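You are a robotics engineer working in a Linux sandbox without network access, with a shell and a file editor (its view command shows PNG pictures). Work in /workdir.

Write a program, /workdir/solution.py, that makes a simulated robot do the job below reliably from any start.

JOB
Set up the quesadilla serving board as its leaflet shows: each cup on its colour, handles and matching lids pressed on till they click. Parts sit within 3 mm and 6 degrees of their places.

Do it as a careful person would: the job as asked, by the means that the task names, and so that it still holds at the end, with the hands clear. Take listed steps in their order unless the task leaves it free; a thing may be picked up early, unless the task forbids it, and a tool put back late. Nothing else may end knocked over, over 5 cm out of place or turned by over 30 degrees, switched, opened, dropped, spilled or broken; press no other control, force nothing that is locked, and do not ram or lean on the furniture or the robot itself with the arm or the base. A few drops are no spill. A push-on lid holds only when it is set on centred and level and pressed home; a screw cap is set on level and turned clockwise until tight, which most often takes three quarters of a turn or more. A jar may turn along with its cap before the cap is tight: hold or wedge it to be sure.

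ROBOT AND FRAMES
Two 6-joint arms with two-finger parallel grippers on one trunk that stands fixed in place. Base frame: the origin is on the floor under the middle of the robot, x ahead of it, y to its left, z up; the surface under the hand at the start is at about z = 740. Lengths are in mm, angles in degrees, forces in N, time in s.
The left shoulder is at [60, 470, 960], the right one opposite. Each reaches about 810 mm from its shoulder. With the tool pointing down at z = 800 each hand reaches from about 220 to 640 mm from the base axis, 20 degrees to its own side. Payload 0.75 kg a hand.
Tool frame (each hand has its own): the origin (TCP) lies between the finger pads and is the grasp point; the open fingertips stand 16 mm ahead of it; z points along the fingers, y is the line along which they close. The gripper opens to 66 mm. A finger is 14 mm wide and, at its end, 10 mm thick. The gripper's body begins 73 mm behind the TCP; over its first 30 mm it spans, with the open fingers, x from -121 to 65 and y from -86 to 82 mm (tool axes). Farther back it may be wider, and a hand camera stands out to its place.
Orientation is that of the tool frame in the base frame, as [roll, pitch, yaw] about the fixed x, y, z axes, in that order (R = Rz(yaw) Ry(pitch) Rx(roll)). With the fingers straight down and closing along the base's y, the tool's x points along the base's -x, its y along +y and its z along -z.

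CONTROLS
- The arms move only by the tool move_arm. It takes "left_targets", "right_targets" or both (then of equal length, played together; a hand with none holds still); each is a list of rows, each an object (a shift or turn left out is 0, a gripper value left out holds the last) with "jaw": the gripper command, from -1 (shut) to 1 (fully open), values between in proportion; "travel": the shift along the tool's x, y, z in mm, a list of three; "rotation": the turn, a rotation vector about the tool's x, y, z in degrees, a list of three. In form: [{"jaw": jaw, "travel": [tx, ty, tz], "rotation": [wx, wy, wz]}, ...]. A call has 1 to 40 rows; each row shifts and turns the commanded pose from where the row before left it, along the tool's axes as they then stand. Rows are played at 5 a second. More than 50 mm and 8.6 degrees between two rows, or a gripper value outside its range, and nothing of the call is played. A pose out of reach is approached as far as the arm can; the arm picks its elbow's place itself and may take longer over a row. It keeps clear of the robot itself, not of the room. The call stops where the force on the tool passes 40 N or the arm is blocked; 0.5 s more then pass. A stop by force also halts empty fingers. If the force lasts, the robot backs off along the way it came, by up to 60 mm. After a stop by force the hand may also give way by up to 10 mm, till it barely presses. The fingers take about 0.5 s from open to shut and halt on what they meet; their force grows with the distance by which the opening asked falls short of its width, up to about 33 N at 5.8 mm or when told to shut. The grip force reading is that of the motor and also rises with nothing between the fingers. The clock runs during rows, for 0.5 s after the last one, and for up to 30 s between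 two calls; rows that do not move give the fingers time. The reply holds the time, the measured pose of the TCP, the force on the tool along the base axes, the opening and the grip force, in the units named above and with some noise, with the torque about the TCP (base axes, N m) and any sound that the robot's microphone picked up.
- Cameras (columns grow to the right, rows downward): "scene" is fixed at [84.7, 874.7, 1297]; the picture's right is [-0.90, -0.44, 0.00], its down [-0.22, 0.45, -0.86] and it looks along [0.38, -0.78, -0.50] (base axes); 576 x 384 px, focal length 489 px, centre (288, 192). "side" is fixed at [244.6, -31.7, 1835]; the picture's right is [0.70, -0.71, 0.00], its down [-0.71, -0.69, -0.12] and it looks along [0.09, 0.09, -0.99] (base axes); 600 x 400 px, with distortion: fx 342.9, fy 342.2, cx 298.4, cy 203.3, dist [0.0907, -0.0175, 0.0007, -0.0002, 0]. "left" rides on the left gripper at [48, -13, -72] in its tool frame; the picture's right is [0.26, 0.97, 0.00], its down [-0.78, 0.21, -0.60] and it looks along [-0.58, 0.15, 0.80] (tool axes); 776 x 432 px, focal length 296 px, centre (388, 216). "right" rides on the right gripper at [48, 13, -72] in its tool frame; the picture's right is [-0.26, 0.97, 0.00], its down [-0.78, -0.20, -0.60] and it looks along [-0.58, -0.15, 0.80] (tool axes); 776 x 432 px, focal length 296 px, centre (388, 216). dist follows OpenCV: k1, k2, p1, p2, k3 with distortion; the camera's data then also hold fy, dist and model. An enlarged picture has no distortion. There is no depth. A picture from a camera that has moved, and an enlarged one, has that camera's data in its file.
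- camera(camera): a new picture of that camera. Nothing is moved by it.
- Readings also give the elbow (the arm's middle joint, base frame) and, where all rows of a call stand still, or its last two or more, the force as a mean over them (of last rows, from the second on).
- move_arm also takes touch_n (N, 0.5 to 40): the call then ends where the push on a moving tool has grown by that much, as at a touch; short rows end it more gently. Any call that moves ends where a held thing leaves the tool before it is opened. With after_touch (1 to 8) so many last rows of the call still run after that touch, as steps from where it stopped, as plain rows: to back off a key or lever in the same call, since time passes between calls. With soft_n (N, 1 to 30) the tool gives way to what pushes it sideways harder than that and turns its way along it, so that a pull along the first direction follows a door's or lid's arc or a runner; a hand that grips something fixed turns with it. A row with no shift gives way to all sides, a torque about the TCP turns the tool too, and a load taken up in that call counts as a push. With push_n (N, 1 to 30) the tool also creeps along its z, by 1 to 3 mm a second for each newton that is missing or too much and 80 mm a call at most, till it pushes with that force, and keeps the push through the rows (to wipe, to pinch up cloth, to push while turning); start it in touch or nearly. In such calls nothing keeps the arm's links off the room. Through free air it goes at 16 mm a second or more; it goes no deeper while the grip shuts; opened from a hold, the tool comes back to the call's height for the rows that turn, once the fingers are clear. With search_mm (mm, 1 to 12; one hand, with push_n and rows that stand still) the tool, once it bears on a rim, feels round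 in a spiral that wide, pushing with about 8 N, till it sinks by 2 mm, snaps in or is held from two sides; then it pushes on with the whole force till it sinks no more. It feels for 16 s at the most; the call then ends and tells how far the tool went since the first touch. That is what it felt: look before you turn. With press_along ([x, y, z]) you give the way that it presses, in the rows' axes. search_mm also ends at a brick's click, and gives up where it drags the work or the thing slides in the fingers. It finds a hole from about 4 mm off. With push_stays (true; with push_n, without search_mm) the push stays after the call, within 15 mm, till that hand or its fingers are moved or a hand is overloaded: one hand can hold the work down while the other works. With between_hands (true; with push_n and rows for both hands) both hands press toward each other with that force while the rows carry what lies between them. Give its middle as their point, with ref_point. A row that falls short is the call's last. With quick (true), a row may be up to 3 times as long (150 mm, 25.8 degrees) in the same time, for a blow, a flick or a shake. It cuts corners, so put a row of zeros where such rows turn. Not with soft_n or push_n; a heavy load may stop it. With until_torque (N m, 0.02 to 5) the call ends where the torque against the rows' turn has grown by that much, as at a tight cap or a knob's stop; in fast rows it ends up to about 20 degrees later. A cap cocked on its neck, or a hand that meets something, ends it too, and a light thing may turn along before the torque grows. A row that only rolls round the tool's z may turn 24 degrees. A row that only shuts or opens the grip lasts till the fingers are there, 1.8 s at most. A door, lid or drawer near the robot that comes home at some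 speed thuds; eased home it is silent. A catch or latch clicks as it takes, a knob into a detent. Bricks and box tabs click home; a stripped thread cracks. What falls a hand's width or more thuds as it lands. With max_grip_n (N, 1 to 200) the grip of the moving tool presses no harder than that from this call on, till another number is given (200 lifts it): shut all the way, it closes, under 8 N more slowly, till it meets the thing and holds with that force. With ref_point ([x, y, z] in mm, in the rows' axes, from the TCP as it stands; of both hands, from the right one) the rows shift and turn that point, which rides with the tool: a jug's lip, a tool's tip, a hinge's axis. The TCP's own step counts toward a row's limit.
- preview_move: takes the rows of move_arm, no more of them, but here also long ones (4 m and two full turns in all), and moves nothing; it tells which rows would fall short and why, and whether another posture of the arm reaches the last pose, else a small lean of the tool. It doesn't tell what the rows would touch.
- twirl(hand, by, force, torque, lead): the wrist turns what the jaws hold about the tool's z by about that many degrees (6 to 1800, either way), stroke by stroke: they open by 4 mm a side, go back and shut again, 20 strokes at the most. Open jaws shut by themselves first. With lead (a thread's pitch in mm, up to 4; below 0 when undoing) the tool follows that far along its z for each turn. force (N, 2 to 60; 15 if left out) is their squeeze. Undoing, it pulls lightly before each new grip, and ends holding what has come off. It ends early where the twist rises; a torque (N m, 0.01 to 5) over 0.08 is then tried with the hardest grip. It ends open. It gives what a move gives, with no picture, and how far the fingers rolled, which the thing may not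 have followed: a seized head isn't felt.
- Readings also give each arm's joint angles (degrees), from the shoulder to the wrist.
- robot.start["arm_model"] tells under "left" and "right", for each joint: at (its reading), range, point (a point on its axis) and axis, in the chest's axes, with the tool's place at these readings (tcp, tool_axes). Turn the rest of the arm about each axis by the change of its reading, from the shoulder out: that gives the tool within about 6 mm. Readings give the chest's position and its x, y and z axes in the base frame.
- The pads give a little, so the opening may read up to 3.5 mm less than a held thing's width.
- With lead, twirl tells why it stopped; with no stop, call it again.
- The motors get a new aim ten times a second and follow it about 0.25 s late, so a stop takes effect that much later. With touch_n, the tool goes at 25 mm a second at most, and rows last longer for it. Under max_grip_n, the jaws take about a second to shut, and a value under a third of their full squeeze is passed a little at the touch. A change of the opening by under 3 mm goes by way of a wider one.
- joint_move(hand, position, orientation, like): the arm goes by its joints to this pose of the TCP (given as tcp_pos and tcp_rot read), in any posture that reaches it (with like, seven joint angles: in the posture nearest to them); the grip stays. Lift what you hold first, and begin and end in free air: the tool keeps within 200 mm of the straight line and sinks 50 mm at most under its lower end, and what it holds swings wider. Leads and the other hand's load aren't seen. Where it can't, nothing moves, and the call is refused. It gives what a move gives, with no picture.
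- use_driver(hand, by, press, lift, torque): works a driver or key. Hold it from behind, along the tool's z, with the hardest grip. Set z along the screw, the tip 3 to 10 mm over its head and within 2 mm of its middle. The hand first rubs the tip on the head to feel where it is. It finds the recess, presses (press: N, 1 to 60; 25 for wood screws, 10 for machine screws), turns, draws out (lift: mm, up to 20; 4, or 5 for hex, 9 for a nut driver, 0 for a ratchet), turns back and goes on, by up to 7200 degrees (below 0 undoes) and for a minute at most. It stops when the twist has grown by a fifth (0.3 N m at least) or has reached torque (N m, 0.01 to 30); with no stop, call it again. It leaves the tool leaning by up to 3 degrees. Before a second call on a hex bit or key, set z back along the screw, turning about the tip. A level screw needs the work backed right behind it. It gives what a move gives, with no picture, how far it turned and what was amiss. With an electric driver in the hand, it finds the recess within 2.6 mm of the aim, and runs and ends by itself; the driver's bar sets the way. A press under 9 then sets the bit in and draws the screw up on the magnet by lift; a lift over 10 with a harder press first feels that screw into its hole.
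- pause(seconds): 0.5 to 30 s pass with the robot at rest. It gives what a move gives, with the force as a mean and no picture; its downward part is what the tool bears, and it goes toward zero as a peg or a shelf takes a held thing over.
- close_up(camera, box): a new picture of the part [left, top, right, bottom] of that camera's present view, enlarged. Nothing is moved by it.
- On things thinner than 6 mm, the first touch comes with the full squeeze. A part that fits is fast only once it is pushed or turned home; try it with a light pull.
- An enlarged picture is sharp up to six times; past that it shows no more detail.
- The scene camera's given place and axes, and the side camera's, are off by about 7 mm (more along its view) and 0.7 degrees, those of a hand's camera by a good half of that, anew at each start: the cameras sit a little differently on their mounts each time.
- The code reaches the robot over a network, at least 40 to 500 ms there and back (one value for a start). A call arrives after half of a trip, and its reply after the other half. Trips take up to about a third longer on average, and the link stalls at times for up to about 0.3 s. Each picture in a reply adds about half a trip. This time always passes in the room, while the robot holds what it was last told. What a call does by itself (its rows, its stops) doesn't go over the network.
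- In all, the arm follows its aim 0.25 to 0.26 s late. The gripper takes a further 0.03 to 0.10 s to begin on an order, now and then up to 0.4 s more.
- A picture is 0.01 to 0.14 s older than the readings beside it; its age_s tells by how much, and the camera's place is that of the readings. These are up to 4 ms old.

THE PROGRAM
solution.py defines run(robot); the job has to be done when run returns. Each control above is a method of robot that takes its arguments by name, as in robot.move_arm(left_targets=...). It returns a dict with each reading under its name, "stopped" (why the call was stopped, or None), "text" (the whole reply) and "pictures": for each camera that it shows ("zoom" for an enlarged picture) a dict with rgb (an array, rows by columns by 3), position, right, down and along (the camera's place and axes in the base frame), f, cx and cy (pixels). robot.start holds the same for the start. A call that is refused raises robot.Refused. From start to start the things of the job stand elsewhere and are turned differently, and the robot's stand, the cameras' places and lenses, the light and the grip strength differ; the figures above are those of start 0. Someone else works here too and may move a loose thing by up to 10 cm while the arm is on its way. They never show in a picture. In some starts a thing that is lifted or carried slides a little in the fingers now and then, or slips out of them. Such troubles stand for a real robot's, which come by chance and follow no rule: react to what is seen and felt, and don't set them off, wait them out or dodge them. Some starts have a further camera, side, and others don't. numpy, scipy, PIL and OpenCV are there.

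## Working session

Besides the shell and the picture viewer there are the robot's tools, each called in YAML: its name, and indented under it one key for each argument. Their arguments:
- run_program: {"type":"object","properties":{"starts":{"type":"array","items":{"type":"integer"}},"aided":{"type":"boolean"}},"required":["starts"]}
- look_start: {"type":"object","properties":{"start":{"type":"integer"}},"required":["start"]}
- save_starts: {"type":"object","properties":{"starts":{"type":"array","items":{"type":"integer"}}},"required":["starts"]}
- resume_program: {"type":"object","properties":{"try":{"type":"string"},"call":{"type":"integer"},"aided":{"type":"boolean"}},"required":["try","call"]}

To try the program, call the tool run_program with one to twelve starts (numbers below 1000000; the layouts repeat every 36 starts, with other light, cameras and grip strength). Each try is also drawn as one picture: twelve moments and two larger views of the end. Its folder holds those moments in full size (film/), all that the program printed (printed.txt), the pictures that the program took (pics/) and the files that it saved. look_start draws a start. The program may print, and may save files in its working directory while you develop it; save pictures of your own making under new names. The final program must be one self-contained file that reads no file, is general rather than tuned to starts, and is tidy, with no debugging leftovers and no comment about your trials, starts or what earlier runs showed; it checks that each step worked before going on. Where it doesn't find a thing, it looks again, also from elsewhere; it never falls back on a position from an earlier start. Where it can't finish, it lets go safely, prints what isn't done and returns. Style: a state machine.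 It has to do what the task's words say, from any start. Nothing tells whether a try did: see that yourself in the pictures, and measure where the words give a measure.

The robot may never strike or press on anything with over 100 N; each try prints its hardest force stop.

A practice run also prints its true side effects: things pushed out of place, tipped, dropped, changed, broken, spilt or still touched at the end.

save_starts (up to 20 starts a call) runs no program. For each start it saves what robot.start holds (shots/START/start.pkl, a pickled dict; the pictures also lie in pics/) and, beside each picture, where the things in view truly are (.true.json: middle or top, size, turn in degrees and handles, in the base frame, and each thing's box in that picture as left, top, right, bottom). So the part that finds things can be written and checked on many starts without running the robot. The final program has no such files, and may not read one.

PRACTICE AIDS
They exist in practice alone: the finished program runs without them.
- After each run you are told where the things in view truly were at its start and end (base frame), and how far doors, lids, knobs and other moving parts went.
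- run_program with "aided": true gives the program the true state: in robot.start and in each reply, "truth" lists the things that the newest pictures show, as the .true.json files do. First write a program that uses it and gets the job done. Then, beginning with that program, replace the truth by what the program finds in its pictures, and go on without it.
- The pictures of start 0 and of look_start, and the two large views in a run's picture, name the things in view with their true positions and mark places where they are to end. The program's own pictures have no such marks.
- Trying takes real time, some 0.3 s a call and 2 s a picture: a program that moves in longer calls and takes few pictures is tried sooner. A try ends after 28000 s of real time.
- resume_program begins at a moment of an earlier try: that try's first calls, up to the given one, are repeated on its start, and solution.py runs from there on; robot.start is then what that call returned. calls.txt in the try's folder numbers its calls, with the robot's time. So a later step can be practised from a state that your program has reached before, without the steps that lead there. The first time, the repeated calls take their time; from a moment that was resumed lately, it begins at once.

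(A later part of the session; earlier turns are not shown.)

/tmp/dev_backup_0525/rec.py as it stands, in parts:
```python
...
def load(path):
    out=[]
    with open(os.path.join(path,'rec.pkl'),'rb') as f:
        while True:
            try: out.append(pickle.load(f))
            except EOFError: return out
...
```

run_program:
  starts: [58,59,60,62,63,64,65,66]

```text
start 58: the program ran to its end; ended at 1206 s after 705 calls; force stops 0; side effects: none; picture: runs/038_start58/film.png
truly, at the start (base frame, mm): serving board middle [377.0, 7.0, 757.0], turned -91.0 degrees; divider middle [401.0, 351.0, 769.0], turned -93.0 degrees; divider middle [399.0, 321.0, 769.0], turned -93.0 degrees; divider middle [398.0, 291.0, 769.0], turned -93.0 degrees; divider middle [396.0, 261.0, 769.0], turned -93.0 degrees; divider middle [394.0, 231.0, 769.0], turned -93.0 degrees; dip spoon middle [321.0, 345.0, 786.0], turned -93.0 degrees; dip spoon middle [318.0, 295.0, 786.0], turned -93.0 degrees; dip spoon middle [315.0, 246.0, 786.0], turned -93.0 degrees; toasted quesadilla middle [551.0, 306.0, 770.0], turned -94.0 degrees; toasted quesadilla middle [707.0, 284.0, 766.0], turned 60.0 degrees; toasted quesadilla middle [546.0, 238.0, 770.0], turned -94.0 degrees; toasted quesadilla middle [544.0, 204.0, 770.0], turned -94.0 degrees; salsa cup middle [573.0, -97.0, 757.0], turned 121.0 degrees; sour cream cup middle [424.0, -231.0, 757.0], turned -136.0 degrees; guacamole cup middle [291.0, -375.0, 757.0], turned -47.0 degrees
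truly, at the end (base frame, mm): serving board middle [378.0, 7.0, 757.0], turned -91.0 degrees; divider middle [379.0, 32.0, 775.0], turned -91.0 degrees; divider middle [379.0, 61.0, 775.0], turned -92.0 degrees; divider middle [380.0, 90.0, 775.0], turned -91.0 degrees; divider middle [381.0, 119.0, 775.0], turned -91.0 degrees; divider middle [377.0, 3.0, 775.0], turned -91.0 degrees; dip spoon middle [438.0, -99.0, 790.0], turned -90.0 degrees; dip spoon middle [374.0, -97.0, 790.0], turned -92.0 degrees; dip spoon middle [311.0, -97.0, 790.0], turned -92.0 degrees; toasted quesadilla middle [378.0, 18.0, 790.0], turned -91.0 degrees; toasted quesadilla middle [379.0, 105.0, 790.0], turned -92.0 degrees; toasted quesadilla middle [378.0, 47.0, 790.0], turned -91.0 degrees; toasted quesadilla middle [379.0, 75.0, 790.0], turned -91.0 degrees; salsa cup middle [313.0, -44.0, 772.0], turned 90.0 degrees; sour cream cup middle [377.0, -46.0, 772.0], turned -77.0 degrees; guacamole cup middle [439.0, -48.0, 772.0], turned -93.0 degrees
APPROACH: the white lid is not where it was
ALIGN: the quesadilla seems to have moved in the fingers

start 59: the program ran to its end; ended at 1197 s after 703 calls; force stops 0; side effects: none; picture: runs/038_start59/film.png
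truly, at the start (base frame, mm): serving board middle [375.0, 84.0, 757.0], turned -88.0 degrees; divider middle [420.0, 418.0, 769.0], turned -111.0 degrees; divider middle [409.0, 390.0, 769.0], turned -111.0 degrees; divider middle [398.0, 362.0, 769.0], turned -111.0 degrees; divider middle [387.0, 334.0, 769.0], turned -111.0 degrees; divider middle [376.0, 306.0, 769.0], turned -111.0 degrees; dip spoon middle [342.0, 437.0, 786.0], turned -111.0 degrees; dip spoon middle [324.0, 391.0, 786.0], turned -111.0 degrees; dip spoon middle [305.0, 344.0, 786.0], turned -111.0 degrees; toasted quesadilla middle [624.0, 376.0, 766.0], turned -170.0 degrees; toasted quesadilla middle [540.0, 399.0, 770.0], turned -89.0 degrees; toasted quesadilla middle [540.0, 365.0, 770.0], turned -89.0 degrees; toasted quesadilla middle [654.0, 226.0, 766.0], turned -165.0 degrees; salsa cup middle [640.0, -16.0, 757.0], turned -120.0 degrees; sour cream cup middle [538.0, -138.0, 757.0], turned -3.0 degrees; guacamole cup middle [501.0, -280.0, 757.0], turned 25.0 degrees
truly, at the end (base frame, mm): serving board middle [375.0, 84.0, 757.0], turned -88.0 degrees; divider middle [372.0, 196.0, 775.0], turned -88.0 degrees; divider middle [373.0, 166.0, 775.0], turned -88.0 degrees; divider middle [374.0, 108.0, 775.0], turned -88.0 degrees; divider middle [374.0, 80.0, 775.0], turned -89.0 degrees; divider middle [374.0, 137.0, 775.0], turned -88.0 degrees; dip spoon middle [315.0, -23.0, 790.0], turned -89.0 degrees; dip spoon middle [441.0, -20.0, 790.0], turned -88.0 degrees; dip spoon middle [378.0, -21.0, 790.0], turned -87.0 degrees; toasted quesadilla middle [373.0, 153.0, 790.0], turned -88.0 degrees; toasted quesadilla middle [373.0, 124.0, 790.0], turned -89.0 degrees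; toasted quesadilla middle [374.0, 95.0, 790.0], turned -89.0 degrees; toasted quesadilla middle [371.0, 182.0, 790.0], turned 92.0 degrees; salsa cup middle [313.0, 29.0, 772.0], turned -178.0 degrees; sour cream cup middle [376.0, 30.0, 772.0], turned 14.0 degrees; guacamole cup middle [440.0, 33.0, 772.0], turned 103.0 degrees

start 60: the program ran to its end; ended at 2258 s after 1198 calls; force stops 0; side effects: none; picture: runs/038_start60/film.png
truly, at the start (base frame, mm): serving board middle [388.0, 59.0, 757.0], turned -87.0 degrees; divider middle [373.0, 410.0, 769.0], turned -90.0 degrees; divider middle [373.0, 380.0, 769.0], turned -90.0 degrees; divider middle [374.0, 350.0, 769.0], turned -90.0 degrees; divider middle [374.0, 320.0, 769.0], turned -90.0 degrees; divider middle [374.0, 290.0, 769.0], turned -90.0 degrees; dip spoon middle [293.0, 399.0, 786.0], turned -90.0 degrees; dip spoon middle [294.0, 349.0, 786.0], turned -90.0 degrees; dip spoon middle [294.0, 299.0, 786.0], turned -90.0 degrees; toasted quesadilla middle [541.0, 397.0, 770.0], turned -80.0 degrees; toasted quesadilla middle [547.0, 363.0, 770.0], turned -80.0 degrees; toasted quesadilla middle [724.0, 329.0, 766.0], turned -8.0 degrees; toasted quesadilla middle [554.0, 171.0, 766.0], turned -139.0 degrees; salsa cup middle [564.0, -248.0, 757.0], turned 107.0 degrees; sour cream cup middle [379.0, -176.0, 757.0], turned 54.0 degrees; guacamole cup middle [549.0, 25.0, 757.0], turned -173.0 degrees
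truly, at the end (base frame, mm): serving board middle [388.0, 59.0, 757.0], turned -87.0 degrees; divider middle [384.0, 142.0, 775.0], turned -87.0 degrees; divider middle [384.0, 171.0, 775.0], turned -88.0 degrees; divider middle [386.0, 112.0, 775.0], turned -88.0 degrees; divider middle [388.0, 84.0, 775.0], turned -87.0 degrees; divider middle [389.0, 55.0, 775.0], turned -87.0 degrees; dip spoon middle [457.0, -43.0, 790.0], turned -87.0 degrees; dip spoon middle [330.0, -49.0, 790.0], turned -89.0 degrees; dip spoon middle [392.0, -47.0, 790.0], turned -88.0 degrees; toasted quesadilla middle [388.0, 70.0, 790.0], turned -88.0 degrees; toasted quesadilla middle [387.0, 98.0, 790.0], turned -87.0 degrees; toasted quesadilla middle [724.0, 329.0, 766.0], turned -8.0 degrees; toasted quesadilla middle [386.0, 156.0, 790.0], turned -88.0 degrees; salsa cup middle [328.0, 3.0, 772.0], turned 139.0 degrees; sour cream cup middle [392.0, 6.0, 772.0], turned 11.0 degrees; guacamole cup middle [454.0, 9.0, 772.0], turned -155.0 degrees
INSERT: the divider does not go down into its place
INSERT: the quesadilla does not go down into its place
INSERT: the quesadilla does not go down into its place
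INSERT: the quesadilla does not go down into its place
INSERT: the quesadilla does not go down into its place
INSERT: the quesadilla does not go down into its place
INSERT: the quesadilla does not go down into its place
INSERT: the quesadilla does not go down into its place
INSERT: the quesadilla does not go down into its place
INSERT: the quesadilla does not go down into its place
INSERT: the quesadilla does not go down into its place
INSERT: the quesadilla does not go down into its place
INSERT: the quesadilla does not go down into its place
Not done: a quesadilla is not in its place.

start 62: the program ran to its end; ended at 1497 s after 860 calls; force stops 0; side effects: none; picture: runs/038_start62/film.png
truly, at the start (base frame, mm): serving board middle [406.0, -79.0, 757.0], turned -92.0 degrees; divider middle [397.0, 266.0, 769.0], turned -89.0 degrees; divider middle [398.0, 236.0, 769.0], turned -89.0 degrees; divider middle [399.0, 206.0, 769.0], turned -89.0 degrees; divider middle [400.0, 176.0, 769.0], turned -89.0 degrees; divider middle [401.0, 146.0, 769.0], turned -89.0 degrees; dip spoon middle [318.0, 254.0, 786.0], turned -89.0 degrees; dip spoon middle [319.0, 204.0, 786.0], turned -89.0 degrees; dip spoon middle [320.0, 154.0, 786.0], turned -89.0 degrees; toasted quesadilla middle [634.0, 213.0, 766.0], turned -12.0 degrees; toasted quesadilla middle [533.0, 193.0, 770.0], turned -93.0 degrees; toasted quesadilla middle [531.0, 159.0, 770.0], turned -93.0 degrees; toasted quesadilla middle [271.0, 76.0, 766.0], turned -178.0 degrees; salsa cup middle [287.0, -314.0, 757.0], turned 20.0 degrees; sour cream cup middle [496.0, -362.0, 757.0], turned -151.0 degrees; guacamole cup middle [348.0, -411.0, 757.0], turned -138.0 degrees
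truly, at the end (base frame, mm): serving board middle [407.0, -79.0, 757.0], turned -92.0 degrees; divider middle [407.0, -84.0, 775.0], turned 88.0 degrees; divider middle [407.0, -55.0, 775.0], turned 88.0 degrees; divider middle [409.0, -26.0, 775.0], turned 88.0 degrees; divider middle [411.0, 3.0, 775.0], turned 88.0 degrees; divider middle [410.0, 32.0, 775.0], turned -92.0 degrees; dip spoon middle [404.0, -184.0, 790.0], turned -93.0 degrees; dip spoon middle [340.0, -182.0, 790.0], turned -96.0 degrees; dip spoon middle [467.0, -186.0, 790.0], turned -92.0 degrees; toasted quesadilla middle [409.0, 18.0, 790.0], turned 88.0 degrees; toasted quesadilla middle [409.0, -10.0, 790.0], turned -92.0 degrees; toasted quesadilla middle [408.0, -41.0, 790.0], turned 88.0 degrees; toasted quesadilla middle [407.0, -68.0, 790.0], turned 88.0 degrees; salsa cup middle [343.0, -131.0, 772.0], turned 49.0 degrees; sour cream cup middle [406.0, -133.0, 772.0], turned -154.0 degrees; guacamole cup middle [469.0, -135.0, 772.0], turned -126.0 degrees
INSERT: the spoon does not go down into its place
INSERT: the spoon does not go down into its place

start 63: the program ran to its end; ended at 1613 s after 873 calls; force stops 0; side effects: none; picture: runs/038_start63/film.png
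truly, at the start (base frame, mm): serving board middle [402.0, 13.0, 757.0], turned -96.0 degrees; divider middle [399.0, 338.0, 769.0], turned -94.0 degrees; divider middle [397.0, 308.0, 769.0], turned -94.0 degrees; divider middle [395.0, 278.0, 769.0], turned -94.0 degrees; divider middle [393.0, 248.0, 769.0], turned -94.0 degrees; divider middle [391.0, 218.0, 769.0], turned -94.0 degrees; dip spoon middle [319.0, 334.0, 786.0], turned -94.0 degrees; dip spoon middle [315.0, 284.0, 786.0], turned -94.0 degrees; dip spoon middle [312.0, 234.0, 786.0], turned -94.0 degrees; toasted quesadilla middle [551.0, 343.0, 770.0], turned -97.0 degrees; toasted quesadilla middle [547.0, 309.0, 770.0], turned -97.0 degrees; toasted quesadilla middle [543.0, 276.0, 770.0], turned -97.0 degrees; toasted quesadilla middle [600.0, 36.0, 766.0], turned -152.0 degrees; salsa cup middle [399.0, -237.0, 757.0], turned 7.0 degrees; sour cream cup middle [434.0, -354.0, 757.0], turned -63.0 degrees; guacamole cup middle [280.0, -235.0, 757.0], turned 63.0 degrees
truly, at the end (base frame, mm): serving board middle [403.0, 12.0, 757.0], turned -96.0 degrees; divider middle [406.0, 37.0, 775.0], turned -96.0 degrees; divider middle [409.0, 66.0, 775.0], turned -96.0 degrees; divider middle [412.0, 95.0, 775.0], turned -96.0 degrees; divider middle [414.0, 124.0, 775.0], turned -97.0 degrees; divider middle [402.0, 8.0, 775.0], turned -96.0 degrees; dip spoon middle [454.0, -99.0, 790.0], turned -97.0 degrees; dip spoon middle [392.0, -92.0, 790.0], turned -97.0 degrees; dip spoon middle [329.0, -85.0, 790.0], turned -96.0 degrees; toasted quesadilla middle [407.0, 51.0, 790.0], turned -96.0 degrees; toasted quesadilla middle [410.0, 80.0, 790.0], turned -97.0 degrees; toasted quesadilla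 middle [403.0, 22.0, 790.0], turned -97.0 degrees; toasted quesadilla middle [413.0, 109.0, 790.0], turned -97.0 degrees; salsa cup middle [335.0, -33.0, 772.0], turned 31.0 degrees; sour cream cup middle [397.0, -40.0, 772.0], turned -112.0 degrees; guacamole cup middle [460.0, -48.0, 772.0], turned 147.0 degrees
ALIGN: the spoon seems to have moved in the fingers
SHOW: the left arm did not get there: stopped in row 9 (left hand): the held thing left the tool; the commanded pose is now the measured one
APPROACH: the quesadilla is not where it was
APPROACH: the quesadilla is not where it was
APPROACH: the quesadilla is not where it was

start 64: the program ran to its end; ended at 1406 s after 742 calls; force stops 0; side effects: none; picture: runs/038_start64/film.png
truly, at the start (base frame, mm): serving board middle [401.0, 72.0, 757.0], turned -93.0 degrees; divider middle [382.0, 395.0, 769.0], turned -87.0 degrees; divider middle [384.0, 365.0, 769.0], turned -87.0 degrees; divider middle [386.0, 335.0, 769.0], turned -87.0 degrees; divider middle [387.0, 305.0, 769.0], turned -87.0 degrees; divider middle [389.0, 275.0, 769.0], turned -87.0 degrees; dip spoon middle [303.0, 380.0, 786.0], turned -87.0 degrees; dip spoon middle [306.0, 330.0, 786.0], turned -87.0 degrees; dip spoon middle [309.0, 280.0, 786.0], turned -87.0 degrees; toasted quesadilla middle [633.0, 197.0, 766.0], turned -44.0 degrees; toasted quesadilla middle [546.0, 360.0, 770.0], turned -92.0 degrees; toasted quesadilla middle [643.0, 334.0, 766.0], turned 11.0 degrees; toasted quesadilla middle [544.0, 292.0, 770.0], turned -92.0 degrees; salsa cup middle [395.0, -209.0, 757.0], turned 179.0 degrees; sour cream cup middle [477.0, -142.0, 757.0], turned 95.0 degrees; guacamole cup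 middle [476.0, -230.0, 757.0], turned -27.0 degrees
truly, at the end (base frame, mm): serving board middle [401.0, 72.0, 757.0], turned -93.0 degrees; divider middle [408.0, 183.0, 775.0], turned -93.0 degrees; divider middle [405.0, 154.0, 775.0], turned -93.0 degrees; divider middle [404.0, 125.0, 775.0], turned -93.0 degrees; divider middle [401.0, 67.0, 775.0], turned -93.0 degrees; divider middle [403.0, 96.0, 775.0], turned -93.0 degrees; dip spoon middle [457.0, -36.0, 790.0], turned -93.0 degrees; dip spoon middle [332.0, -29.0, 790.0], turned -92.0 degrees; dip spoon middle [395.0, -33.0, 790.0], turned -93.0 degrees; toasted quesadilla middle [407.0, 169.0, 790.0], turned 87.0 degrees; toasted quesadilla middle [402.0, 83.0, 790.0], turned -93.0 degrees; toasted quesadilla middle [404.0, 140.0, 790.0], turned 87.0 degrees; toasted quesadilla middle [404.0, 111.0, 790.0], turned -93.0 degrees; salsa cup middle [336.0, 22.0, 772.0], turned -106.0 degrees; sour cream cup middle [398.0, 19.0, 772.0], turned 61.0 degrees; guacamole cup middle [460.0, 14.0, 772.0], turned -90.0 degrees
INSERT: the divider does not go down into its place
ALIGN: the green lid seems to have moved in the fingers

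start 65: the program ran to its end; ended at 1754 s after 881 calls; force stops 0; side effects: none; picture: runs/038_start65/film.png
truly, at the start (base frame, mm): serving board middle [379.0, -86.0, 757.0], turned -92.0 degrees; divider middle [402.0, 247.0, 769.0], turned -80.0 degrees; divider middle [407.0, 218.0, 769.0], turned -80.0 degrees; divider middle [413.0, 188.0, 769.0], turned -80.0 degrees; divider middle [418.0, 159.0, 769.0], turned -80.0 degrees; divider middle [423.0, 129.0, 769.0], turned -80.0 degrees; dip spoon middle [325.0, 223.0, 786.0], turned -80.0 degrees; dip spoon middle [334.0, 174.0, 786.0], turned -80.0 degrees; dip spoon middle [343.0, 125.0, 786.0], turned -80.0 degrees; toasted quesadilla middle [591.0, 218.0, 770.0], turned -86.0 degrees; toasted quesadilla middle [594.0, 184.0, 770.0], turned -86.0 degrees; toasted quesadilla middle [596.0, 150.0, 770.0], turned -86.0 degrees; toasted quesadilla middle [544.0, -55.0, 766.0], turned -25.0 degrees; salsa cup middle [489.0, -368.0, 757.0], turned 109.0 degrees; sour cream cup middle [541.0, -482.0, 757.0], turned 149.0 degrees; guacamole cup middle [373.0, -385.0, 757.0], turned 30.0 degrees
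truly, at the end (base frame, mm): serving board middle [378.0, -86.0, 757.0], turned -92.0 degrees; divider middle [379.0, -90.0, 775.0], turned 88.0 degrees; divider middle [379.0, -61.0, 775.0], turned 88.0 degrees; divider middle [381.0, -32.0, 775.0], turned 88.0 degrees; divider middle [381.0, -3.0, 775.0], turned -92.0 degrees; divider middle [383.0, 26.0, 775.0], turned -92.0 degrees; dip spoon middle [375.0, -190.0, 790.0], turned -92.0 degrees; dip spoon middle [311.0, -187.0, 790.0], turned -92.0 degrees; dip spoon middle [438.0, -192.0, 790.0], turned -93.0 degrees; toasted quesadilla middle [378.0, -75.0, 790.0], turned 88.0 degrees; toasted quesadilla middle [380.0, -45.0, 790.0], turned 88.0 degrees; toasted quesadilla middle [381.0, -16.0, 790.0], turned -93.0 degrees; toasted quesadilla middle [381.0, 12.0, 790.0], turned -92.0 degrees; salsa cup middle [314.0, -137.0, 772.0], turned 152.0 degrees; sour cream cup middle [377.0, -139.0, 772.0], turned -171.0 degrees; guacamole cup middle [440.0, -142.0, 772.0], turned 43.0 degrees
INSERT: the divider does not go down into its place

start 66: the program ran to its end; ended at 1650 s after 907 calls; force stops 0; side effects: none; picture: runs/038_start66/film.png
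truly, at the start (base frame, mm): serving board middle [397.0, -1.0, 757.0], turned -86.0 degrees; divider middle [369.0, 334.0, 769.0], turned -81.0 degrees; divider middle [374.0, 305.0, 769.0], turned -81.0 degrees; divider middle [378.0, 275.0, 769.0], turned -81.0 degrees; divider middle [383.0, 245.0, 769.0], turned -81.0 degrees; divider middle [388.0, 216.0, 769.0], turned -81.0 degrees; dip spoon middle [291.0, 311.0, 786.0], turned -81.0 degrees; dip spoon middle [300.0, 262.0, 786.0], turned -81.0 degrees; dip spoon middle [308.0, 213.0, 786.0], turned -81.0 degrees; toasted quesadilla middle [555.0, 334.0, 770.0], turned -83.0 degrees; toasted quesadilla middle [558.0, 301.0, 770.0], turned -83.0 degrees; toasted quesadilla middle [562.0, 267.0, 770.0], turned -83.0 degrees; toasted quesadilla middle [656.0, 309.0, 766.0], turned -158.0 degrees; salsa cup middle [610.0, -180.0, 757.0], turned 143.0 degrees; sour cream cup middle [508.0, -235.0, 757.0], turned -134.0 degrees; guacamole cup middle [491.0, -379.0, 757.0], turned -123.0 degrees
truly, at the end (base frame, mm): serving board middle [398.0, 2.0, 757.0], turned -86.0 degrees; divider middle [399.0, -3.0, 775.0], turned 94.0 degrees; divider middle [394.0, 56.0, 775.0], turned -86.0 degrees; divider middle [393.0, 85.0, 775.0], turned -86.0 degrees; divider middle [391.0, 113.0, 775.0], turned -86.0 degrees; divider middle [396.0, 27.0, 775.0], turned -86.0 degrees; dip spoon middle [469.0, -98.0, 790.0], turned -88.0 degrees; dip spoon middle [344.0, -107.0, 790.0], turned -85.0 degrees; dip spoon middle [406.0, -103.0, 790.0], turned -86.0 degrees; toasted quesadilla middle [396.0, 41.0, 790.0], turned -86.0 degrees; toasted quesadilla middle [397.0, 11.0, 790.0], turned -86.0 degrees; toasted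 quesadilla middle [392.0, 70.0, 790.0], turned -86.0 degrees; toasted quesadilla middle [391.0, 99.0, 790.0], turned -86.0 degrees; salsa cup middle [339.0, -56.0, 772.0], turned 133.0 degrees; sour cream cup middle [402.0, -51.0, 772.0], turned -115.0 degrees; guacamole cup middle [466.0, -47.0, 772.0], turned -149.0 degrees
INSERT: the divider does not go down into its place
INSERT: the divider does not go down into its place
ALIGN: the red lid seems to have moved in the fingers
ALIGN: the spoon seems to have moved in the fingers
```

View /workdir/runs/038_start60/film.png

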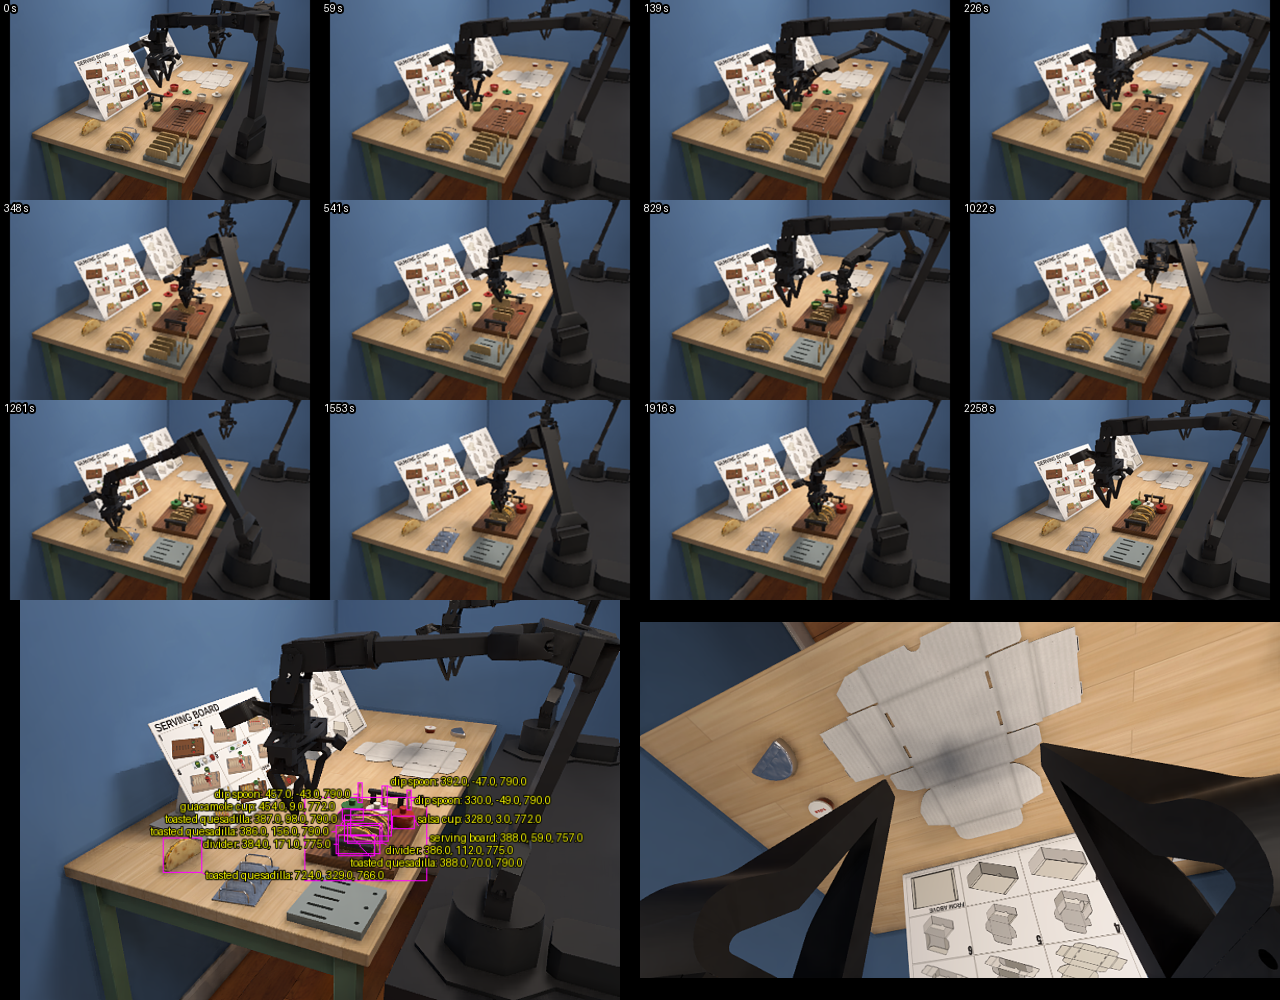

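```bash
cd /workdir/runs/038_start60; ls; ls pics | wc -l; ls pics | tail -5; wc -l calls.txt; sed -n 700,712p calls.txt | cut -c1-250; grep -n "search_mm" calls.txt | cut -c1-200 | tail -30
```

```text
calls.txt
film
film.png
pics
printed.txt
solution.py
504
986_left.png
994_left.json
994_left.png
998_right.json
998_right.png
1198 calls.txt
700 1319.2 s move_arm
701 1319.4 s camera
702 1321.4 s move_arm
703 1323.2 s move_arm
704 1324.6 s move_arm
705 1326.8 s move_arm
706 1328.3 s move_arm
707 1330.3 s move_arm
708 1334.9 s move_arm
709 1335.2 s camera
710 1336.5 s move_arm
711 1337.5 s joint_move
712 1343.7 s move_arm
```

```bash
cd /workdir/runs/038_start60; python - <<'EOF'
import glob,re,cv2,numpy as np,json
fs=sorted(glob.glob('pics/*.png'),key=lambda f:int(re.findall(r'(\d+)_',f)[0]))
fs=[f for f in fs if int(re.findall(r'(\d+)_',f)[0])>660]
for f in fs:
    j=json.load(open(f[:-4]+'.json')); print(f[5:-4],np.round(j['position']).astype(int).tolist(),end='; ')
EOF
```

```text
661_left [305, 3, 957]; 663_left [309, 2, 891]; 681_left [308, 12, 957]; 685_left [304, -13, 951]; 691_right [302, -97, 941]; 693_right [304, -92, 902]; 711_right [317, -94, 967]; 713_right [327, -46, 957]; 718_left [472, 368, 935]; 720_left [500, 375, 894]; 729_left [373, 71, 1003]; 733_right [416, -192, 903]; 738_left [344, 49, 961]; 740_left [343, 50, 928]; 744_left [343, 50, 886]; 751_left [384, 66, 957]; 753_left [375, 73, 1000]; 755_left [476, 335, 937]; 757_left [505, 341, 895]; 766_left [378, 73, 1003]; 770_right [420, -189, 903]; 775_left [342, 78, 961]; 777_left [344, 82, 930]; 781_left [342, 78, 890]; 788_left [382, 94, 958]; 790_left [382, 93, 995]; 792_left [494, 212, 931]; 794_left [512, 190, 895]; 803_left [376, 74, 1005]; 807_right [420, -189, 904]; 812_left [340, 108, 964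]; 814_left [339, 108, 933]; 818_left [339, 109, 893]; 830_left [376, 73, 1004]; 834_right [418, -191, 904]; 839_left [341, 107, 965]; 842_left [339, 108, 933]; 846_left [337, 110, 893]; 857_left [377, 74, 1004]; 861_right [419, -188, 903]; 866_left [338, 108, 966]; 868_left [338, 108, 932]; 872_left [337, 110, 893]; 885_left [376, 72, 1004]; 889_right [418, -190, 903]; 894_left [340, 138, 965]; 896_left [338, 138, 934]; 900_left [338, 138, 894]; 908_left [377, 74, 1005]; 912_right [418, -190, 903]; 917_left [339, 141, 965]; 919_left [337, 136, 934]; 923_left [337, 140, 893]; 932_left [375, 72, 1006]; 936_right [415, -192, 906]; 941_left [340, 138, 965]; 943_left [336, 136, 933]; 947_left [338, 138, 893]; 955_left [376, 74, 1004]; 959_right [417, -190, 902]; 964_left [296, 180, 969]; 966_left [293, 180, 900]; 980_left [309, 134, 959]; 982_left [309, 135, 998]; 984_left [294, 213, 958]; 986_left [293, 182, 918]; 994_left [377, 72, 1001]; 998_right [420, -192, 904]; 1003_left [339, 107, 963]; 1005_left [338, 108, 934]; 1009_left [339, 110, 893]; 1017_left [377, 73, 1004]; 1021_right [417, -190, 905]; 1027_left [339, 108, 964]; 1029_left [339, 108, 934]; 1033_left [338, 109, 893]; 1041_left [377, 72, 1003]; 1045_right [418, -192, 902]; 1050_left [340, 108, 966]; 1052_left [338, 109, 932]; 1056_left [337, 109, 893]; 1064_left [376, 74, 1005]; 1068_right [416, -191, 905]; 1073_left [340, 139, 964]; 1075_left [337, 136, 933]; 1080_left [338, 139, 893]; 1088_left [376, 73, 1002]; 1092_right [418, -192, 902]; 1097_left [296, 182, 967]; 1099_left [295, 181, 900]; 1108_left [309, 138, 956]; 1110_left [308, 137, 995]; 1112_left [295, 212, 959]; 1114_left [295, 182, 920]; 1122_left [378, 73, 1001]; 1126_right [421, -189, 901]; 1132_left [338, 137, 967]; 1134_left [338, 137, 934]; 1138_left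 [337, 138, 893]; 1152_left [375, 74, 1006]; 1156_right [415, -189, 903]; 1161_left [337, 137, 966]; 1163_left [337, 138, 935]; 1167_left [338, 136, 894]; 1181_left [376, 73, 1006]; 1185_right [416, -192, 903]; 1190_left [348, 139, 971]; 1193_left [347, 140, 937]; 1197_left [346, 138, 897]; 1212_left [381, 151, 958]; 1214_left [381, 152, 996]; 1216_left [305, 140, 958]; 1218_left [334, 143, 920]; 1226_left [374, 73, 1002]; 1230_right [417, -189, 903]; 1235_left [338, 138, 966]; 1237_left [338, 137, 934]; 1241_left [337, 139, 891]; 1253_left [379, 152, 958]; 1256_left [381, 151, 996]; 1258_left [346, 13, 995]; 1260_left [337, 29, 1044]; 1262_left [386, 102, 1001]; 1264_left [373, 112, 1059]; 
```

```bash
cd /workdir/runs/038_start60/pics; python - <<'EOF'
import cv2,numpy as np
n=['794_left','807_right','818_left','781_left','846_left','770_right']
ims=[cv2.putText(cv2.imread(f+'.png'),f,(5,20),0,.7,(0,255,0),2) for f in n]
cv2.imwrite('/tmp/m.png',np.vstack([np.hstack(ims[i:i+2]) for i in (0,2,4)]))
EOF
sed -n 735,800p ../calls.txt | tr '\n' ';' | cut -c1-1600
```

```text
735 1385.8 s camera;736 1388.0 s move_arm;737 1388.3 s camera;738 1390.3 s move_arm;739 1392.2 s move_arm;740 1393.9 s move_arm;741 1395.8 s move_arm;742 1397.4 s move_arm;743 1399.4 s move_arm;744 1403.5 s move_arm;745 1403.8 s camera;746 1405.1 s move_arm;747 1406.1 s joint_move;748 1412.3 s move_arm;749 1412.6 s camera;750 1418.9 s move_arm;751 1420.6 s move_arm;752 1421.7 s joint_move;753 1424.0 s move_arm;754 1424.3 s camera;755 1426.5 s move_arm;756 1426.8 s camera;757 1428.5 s move_arm;758 1429.9 s move_arm;759 1433.2 s move_arm;760 1433.5 s camera;761 1435.2 s move_arm;762 1436.6 s move_arm;763 1438.0 s move_arm;764 1439.6 s move_arm;765 1441.3 s move_arm;766 1442.5 s move_arm;767 1444.1 s move_arm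;768 1446.0 s move_arm;769 1447.4 s move_arm;770 1448.4 s joint_move;771 1450.8 s move_arm;772 1451.0 s camera;773 1452.3 s move_arm;774 1453.3 s joint_move;775 1459.5 s move_arm;776 1459.8 s camera;777 1466.1 s move_arm;778 1467.9 s move_arm;779 1468.8 s joint_move;780 1471.2 s move_arm;781 1471.5 s camera;782 1473.8 s move_arm;783 1474.1 s camera;784 1475.8 s move_arm;785 1477.2 s move_arm;786 1480.4 s move_arm;787 1480.7 s camera;788 1482.6 s move_arm;789 1485.0 s move_arm;790 1501.9 s move_arm;791 1503.2 s move_arm;792 1504.3 s move_arm;793 1505.9 s move_arm;794 1507.9 s move_arm;795 1509.3 s move_arm;796 1510.3 s joint_move;797 1512.7 s move_arm;798 1512.9 s camera;799 1514.3 s move_arm;800 1515.2 s joint_move;
```

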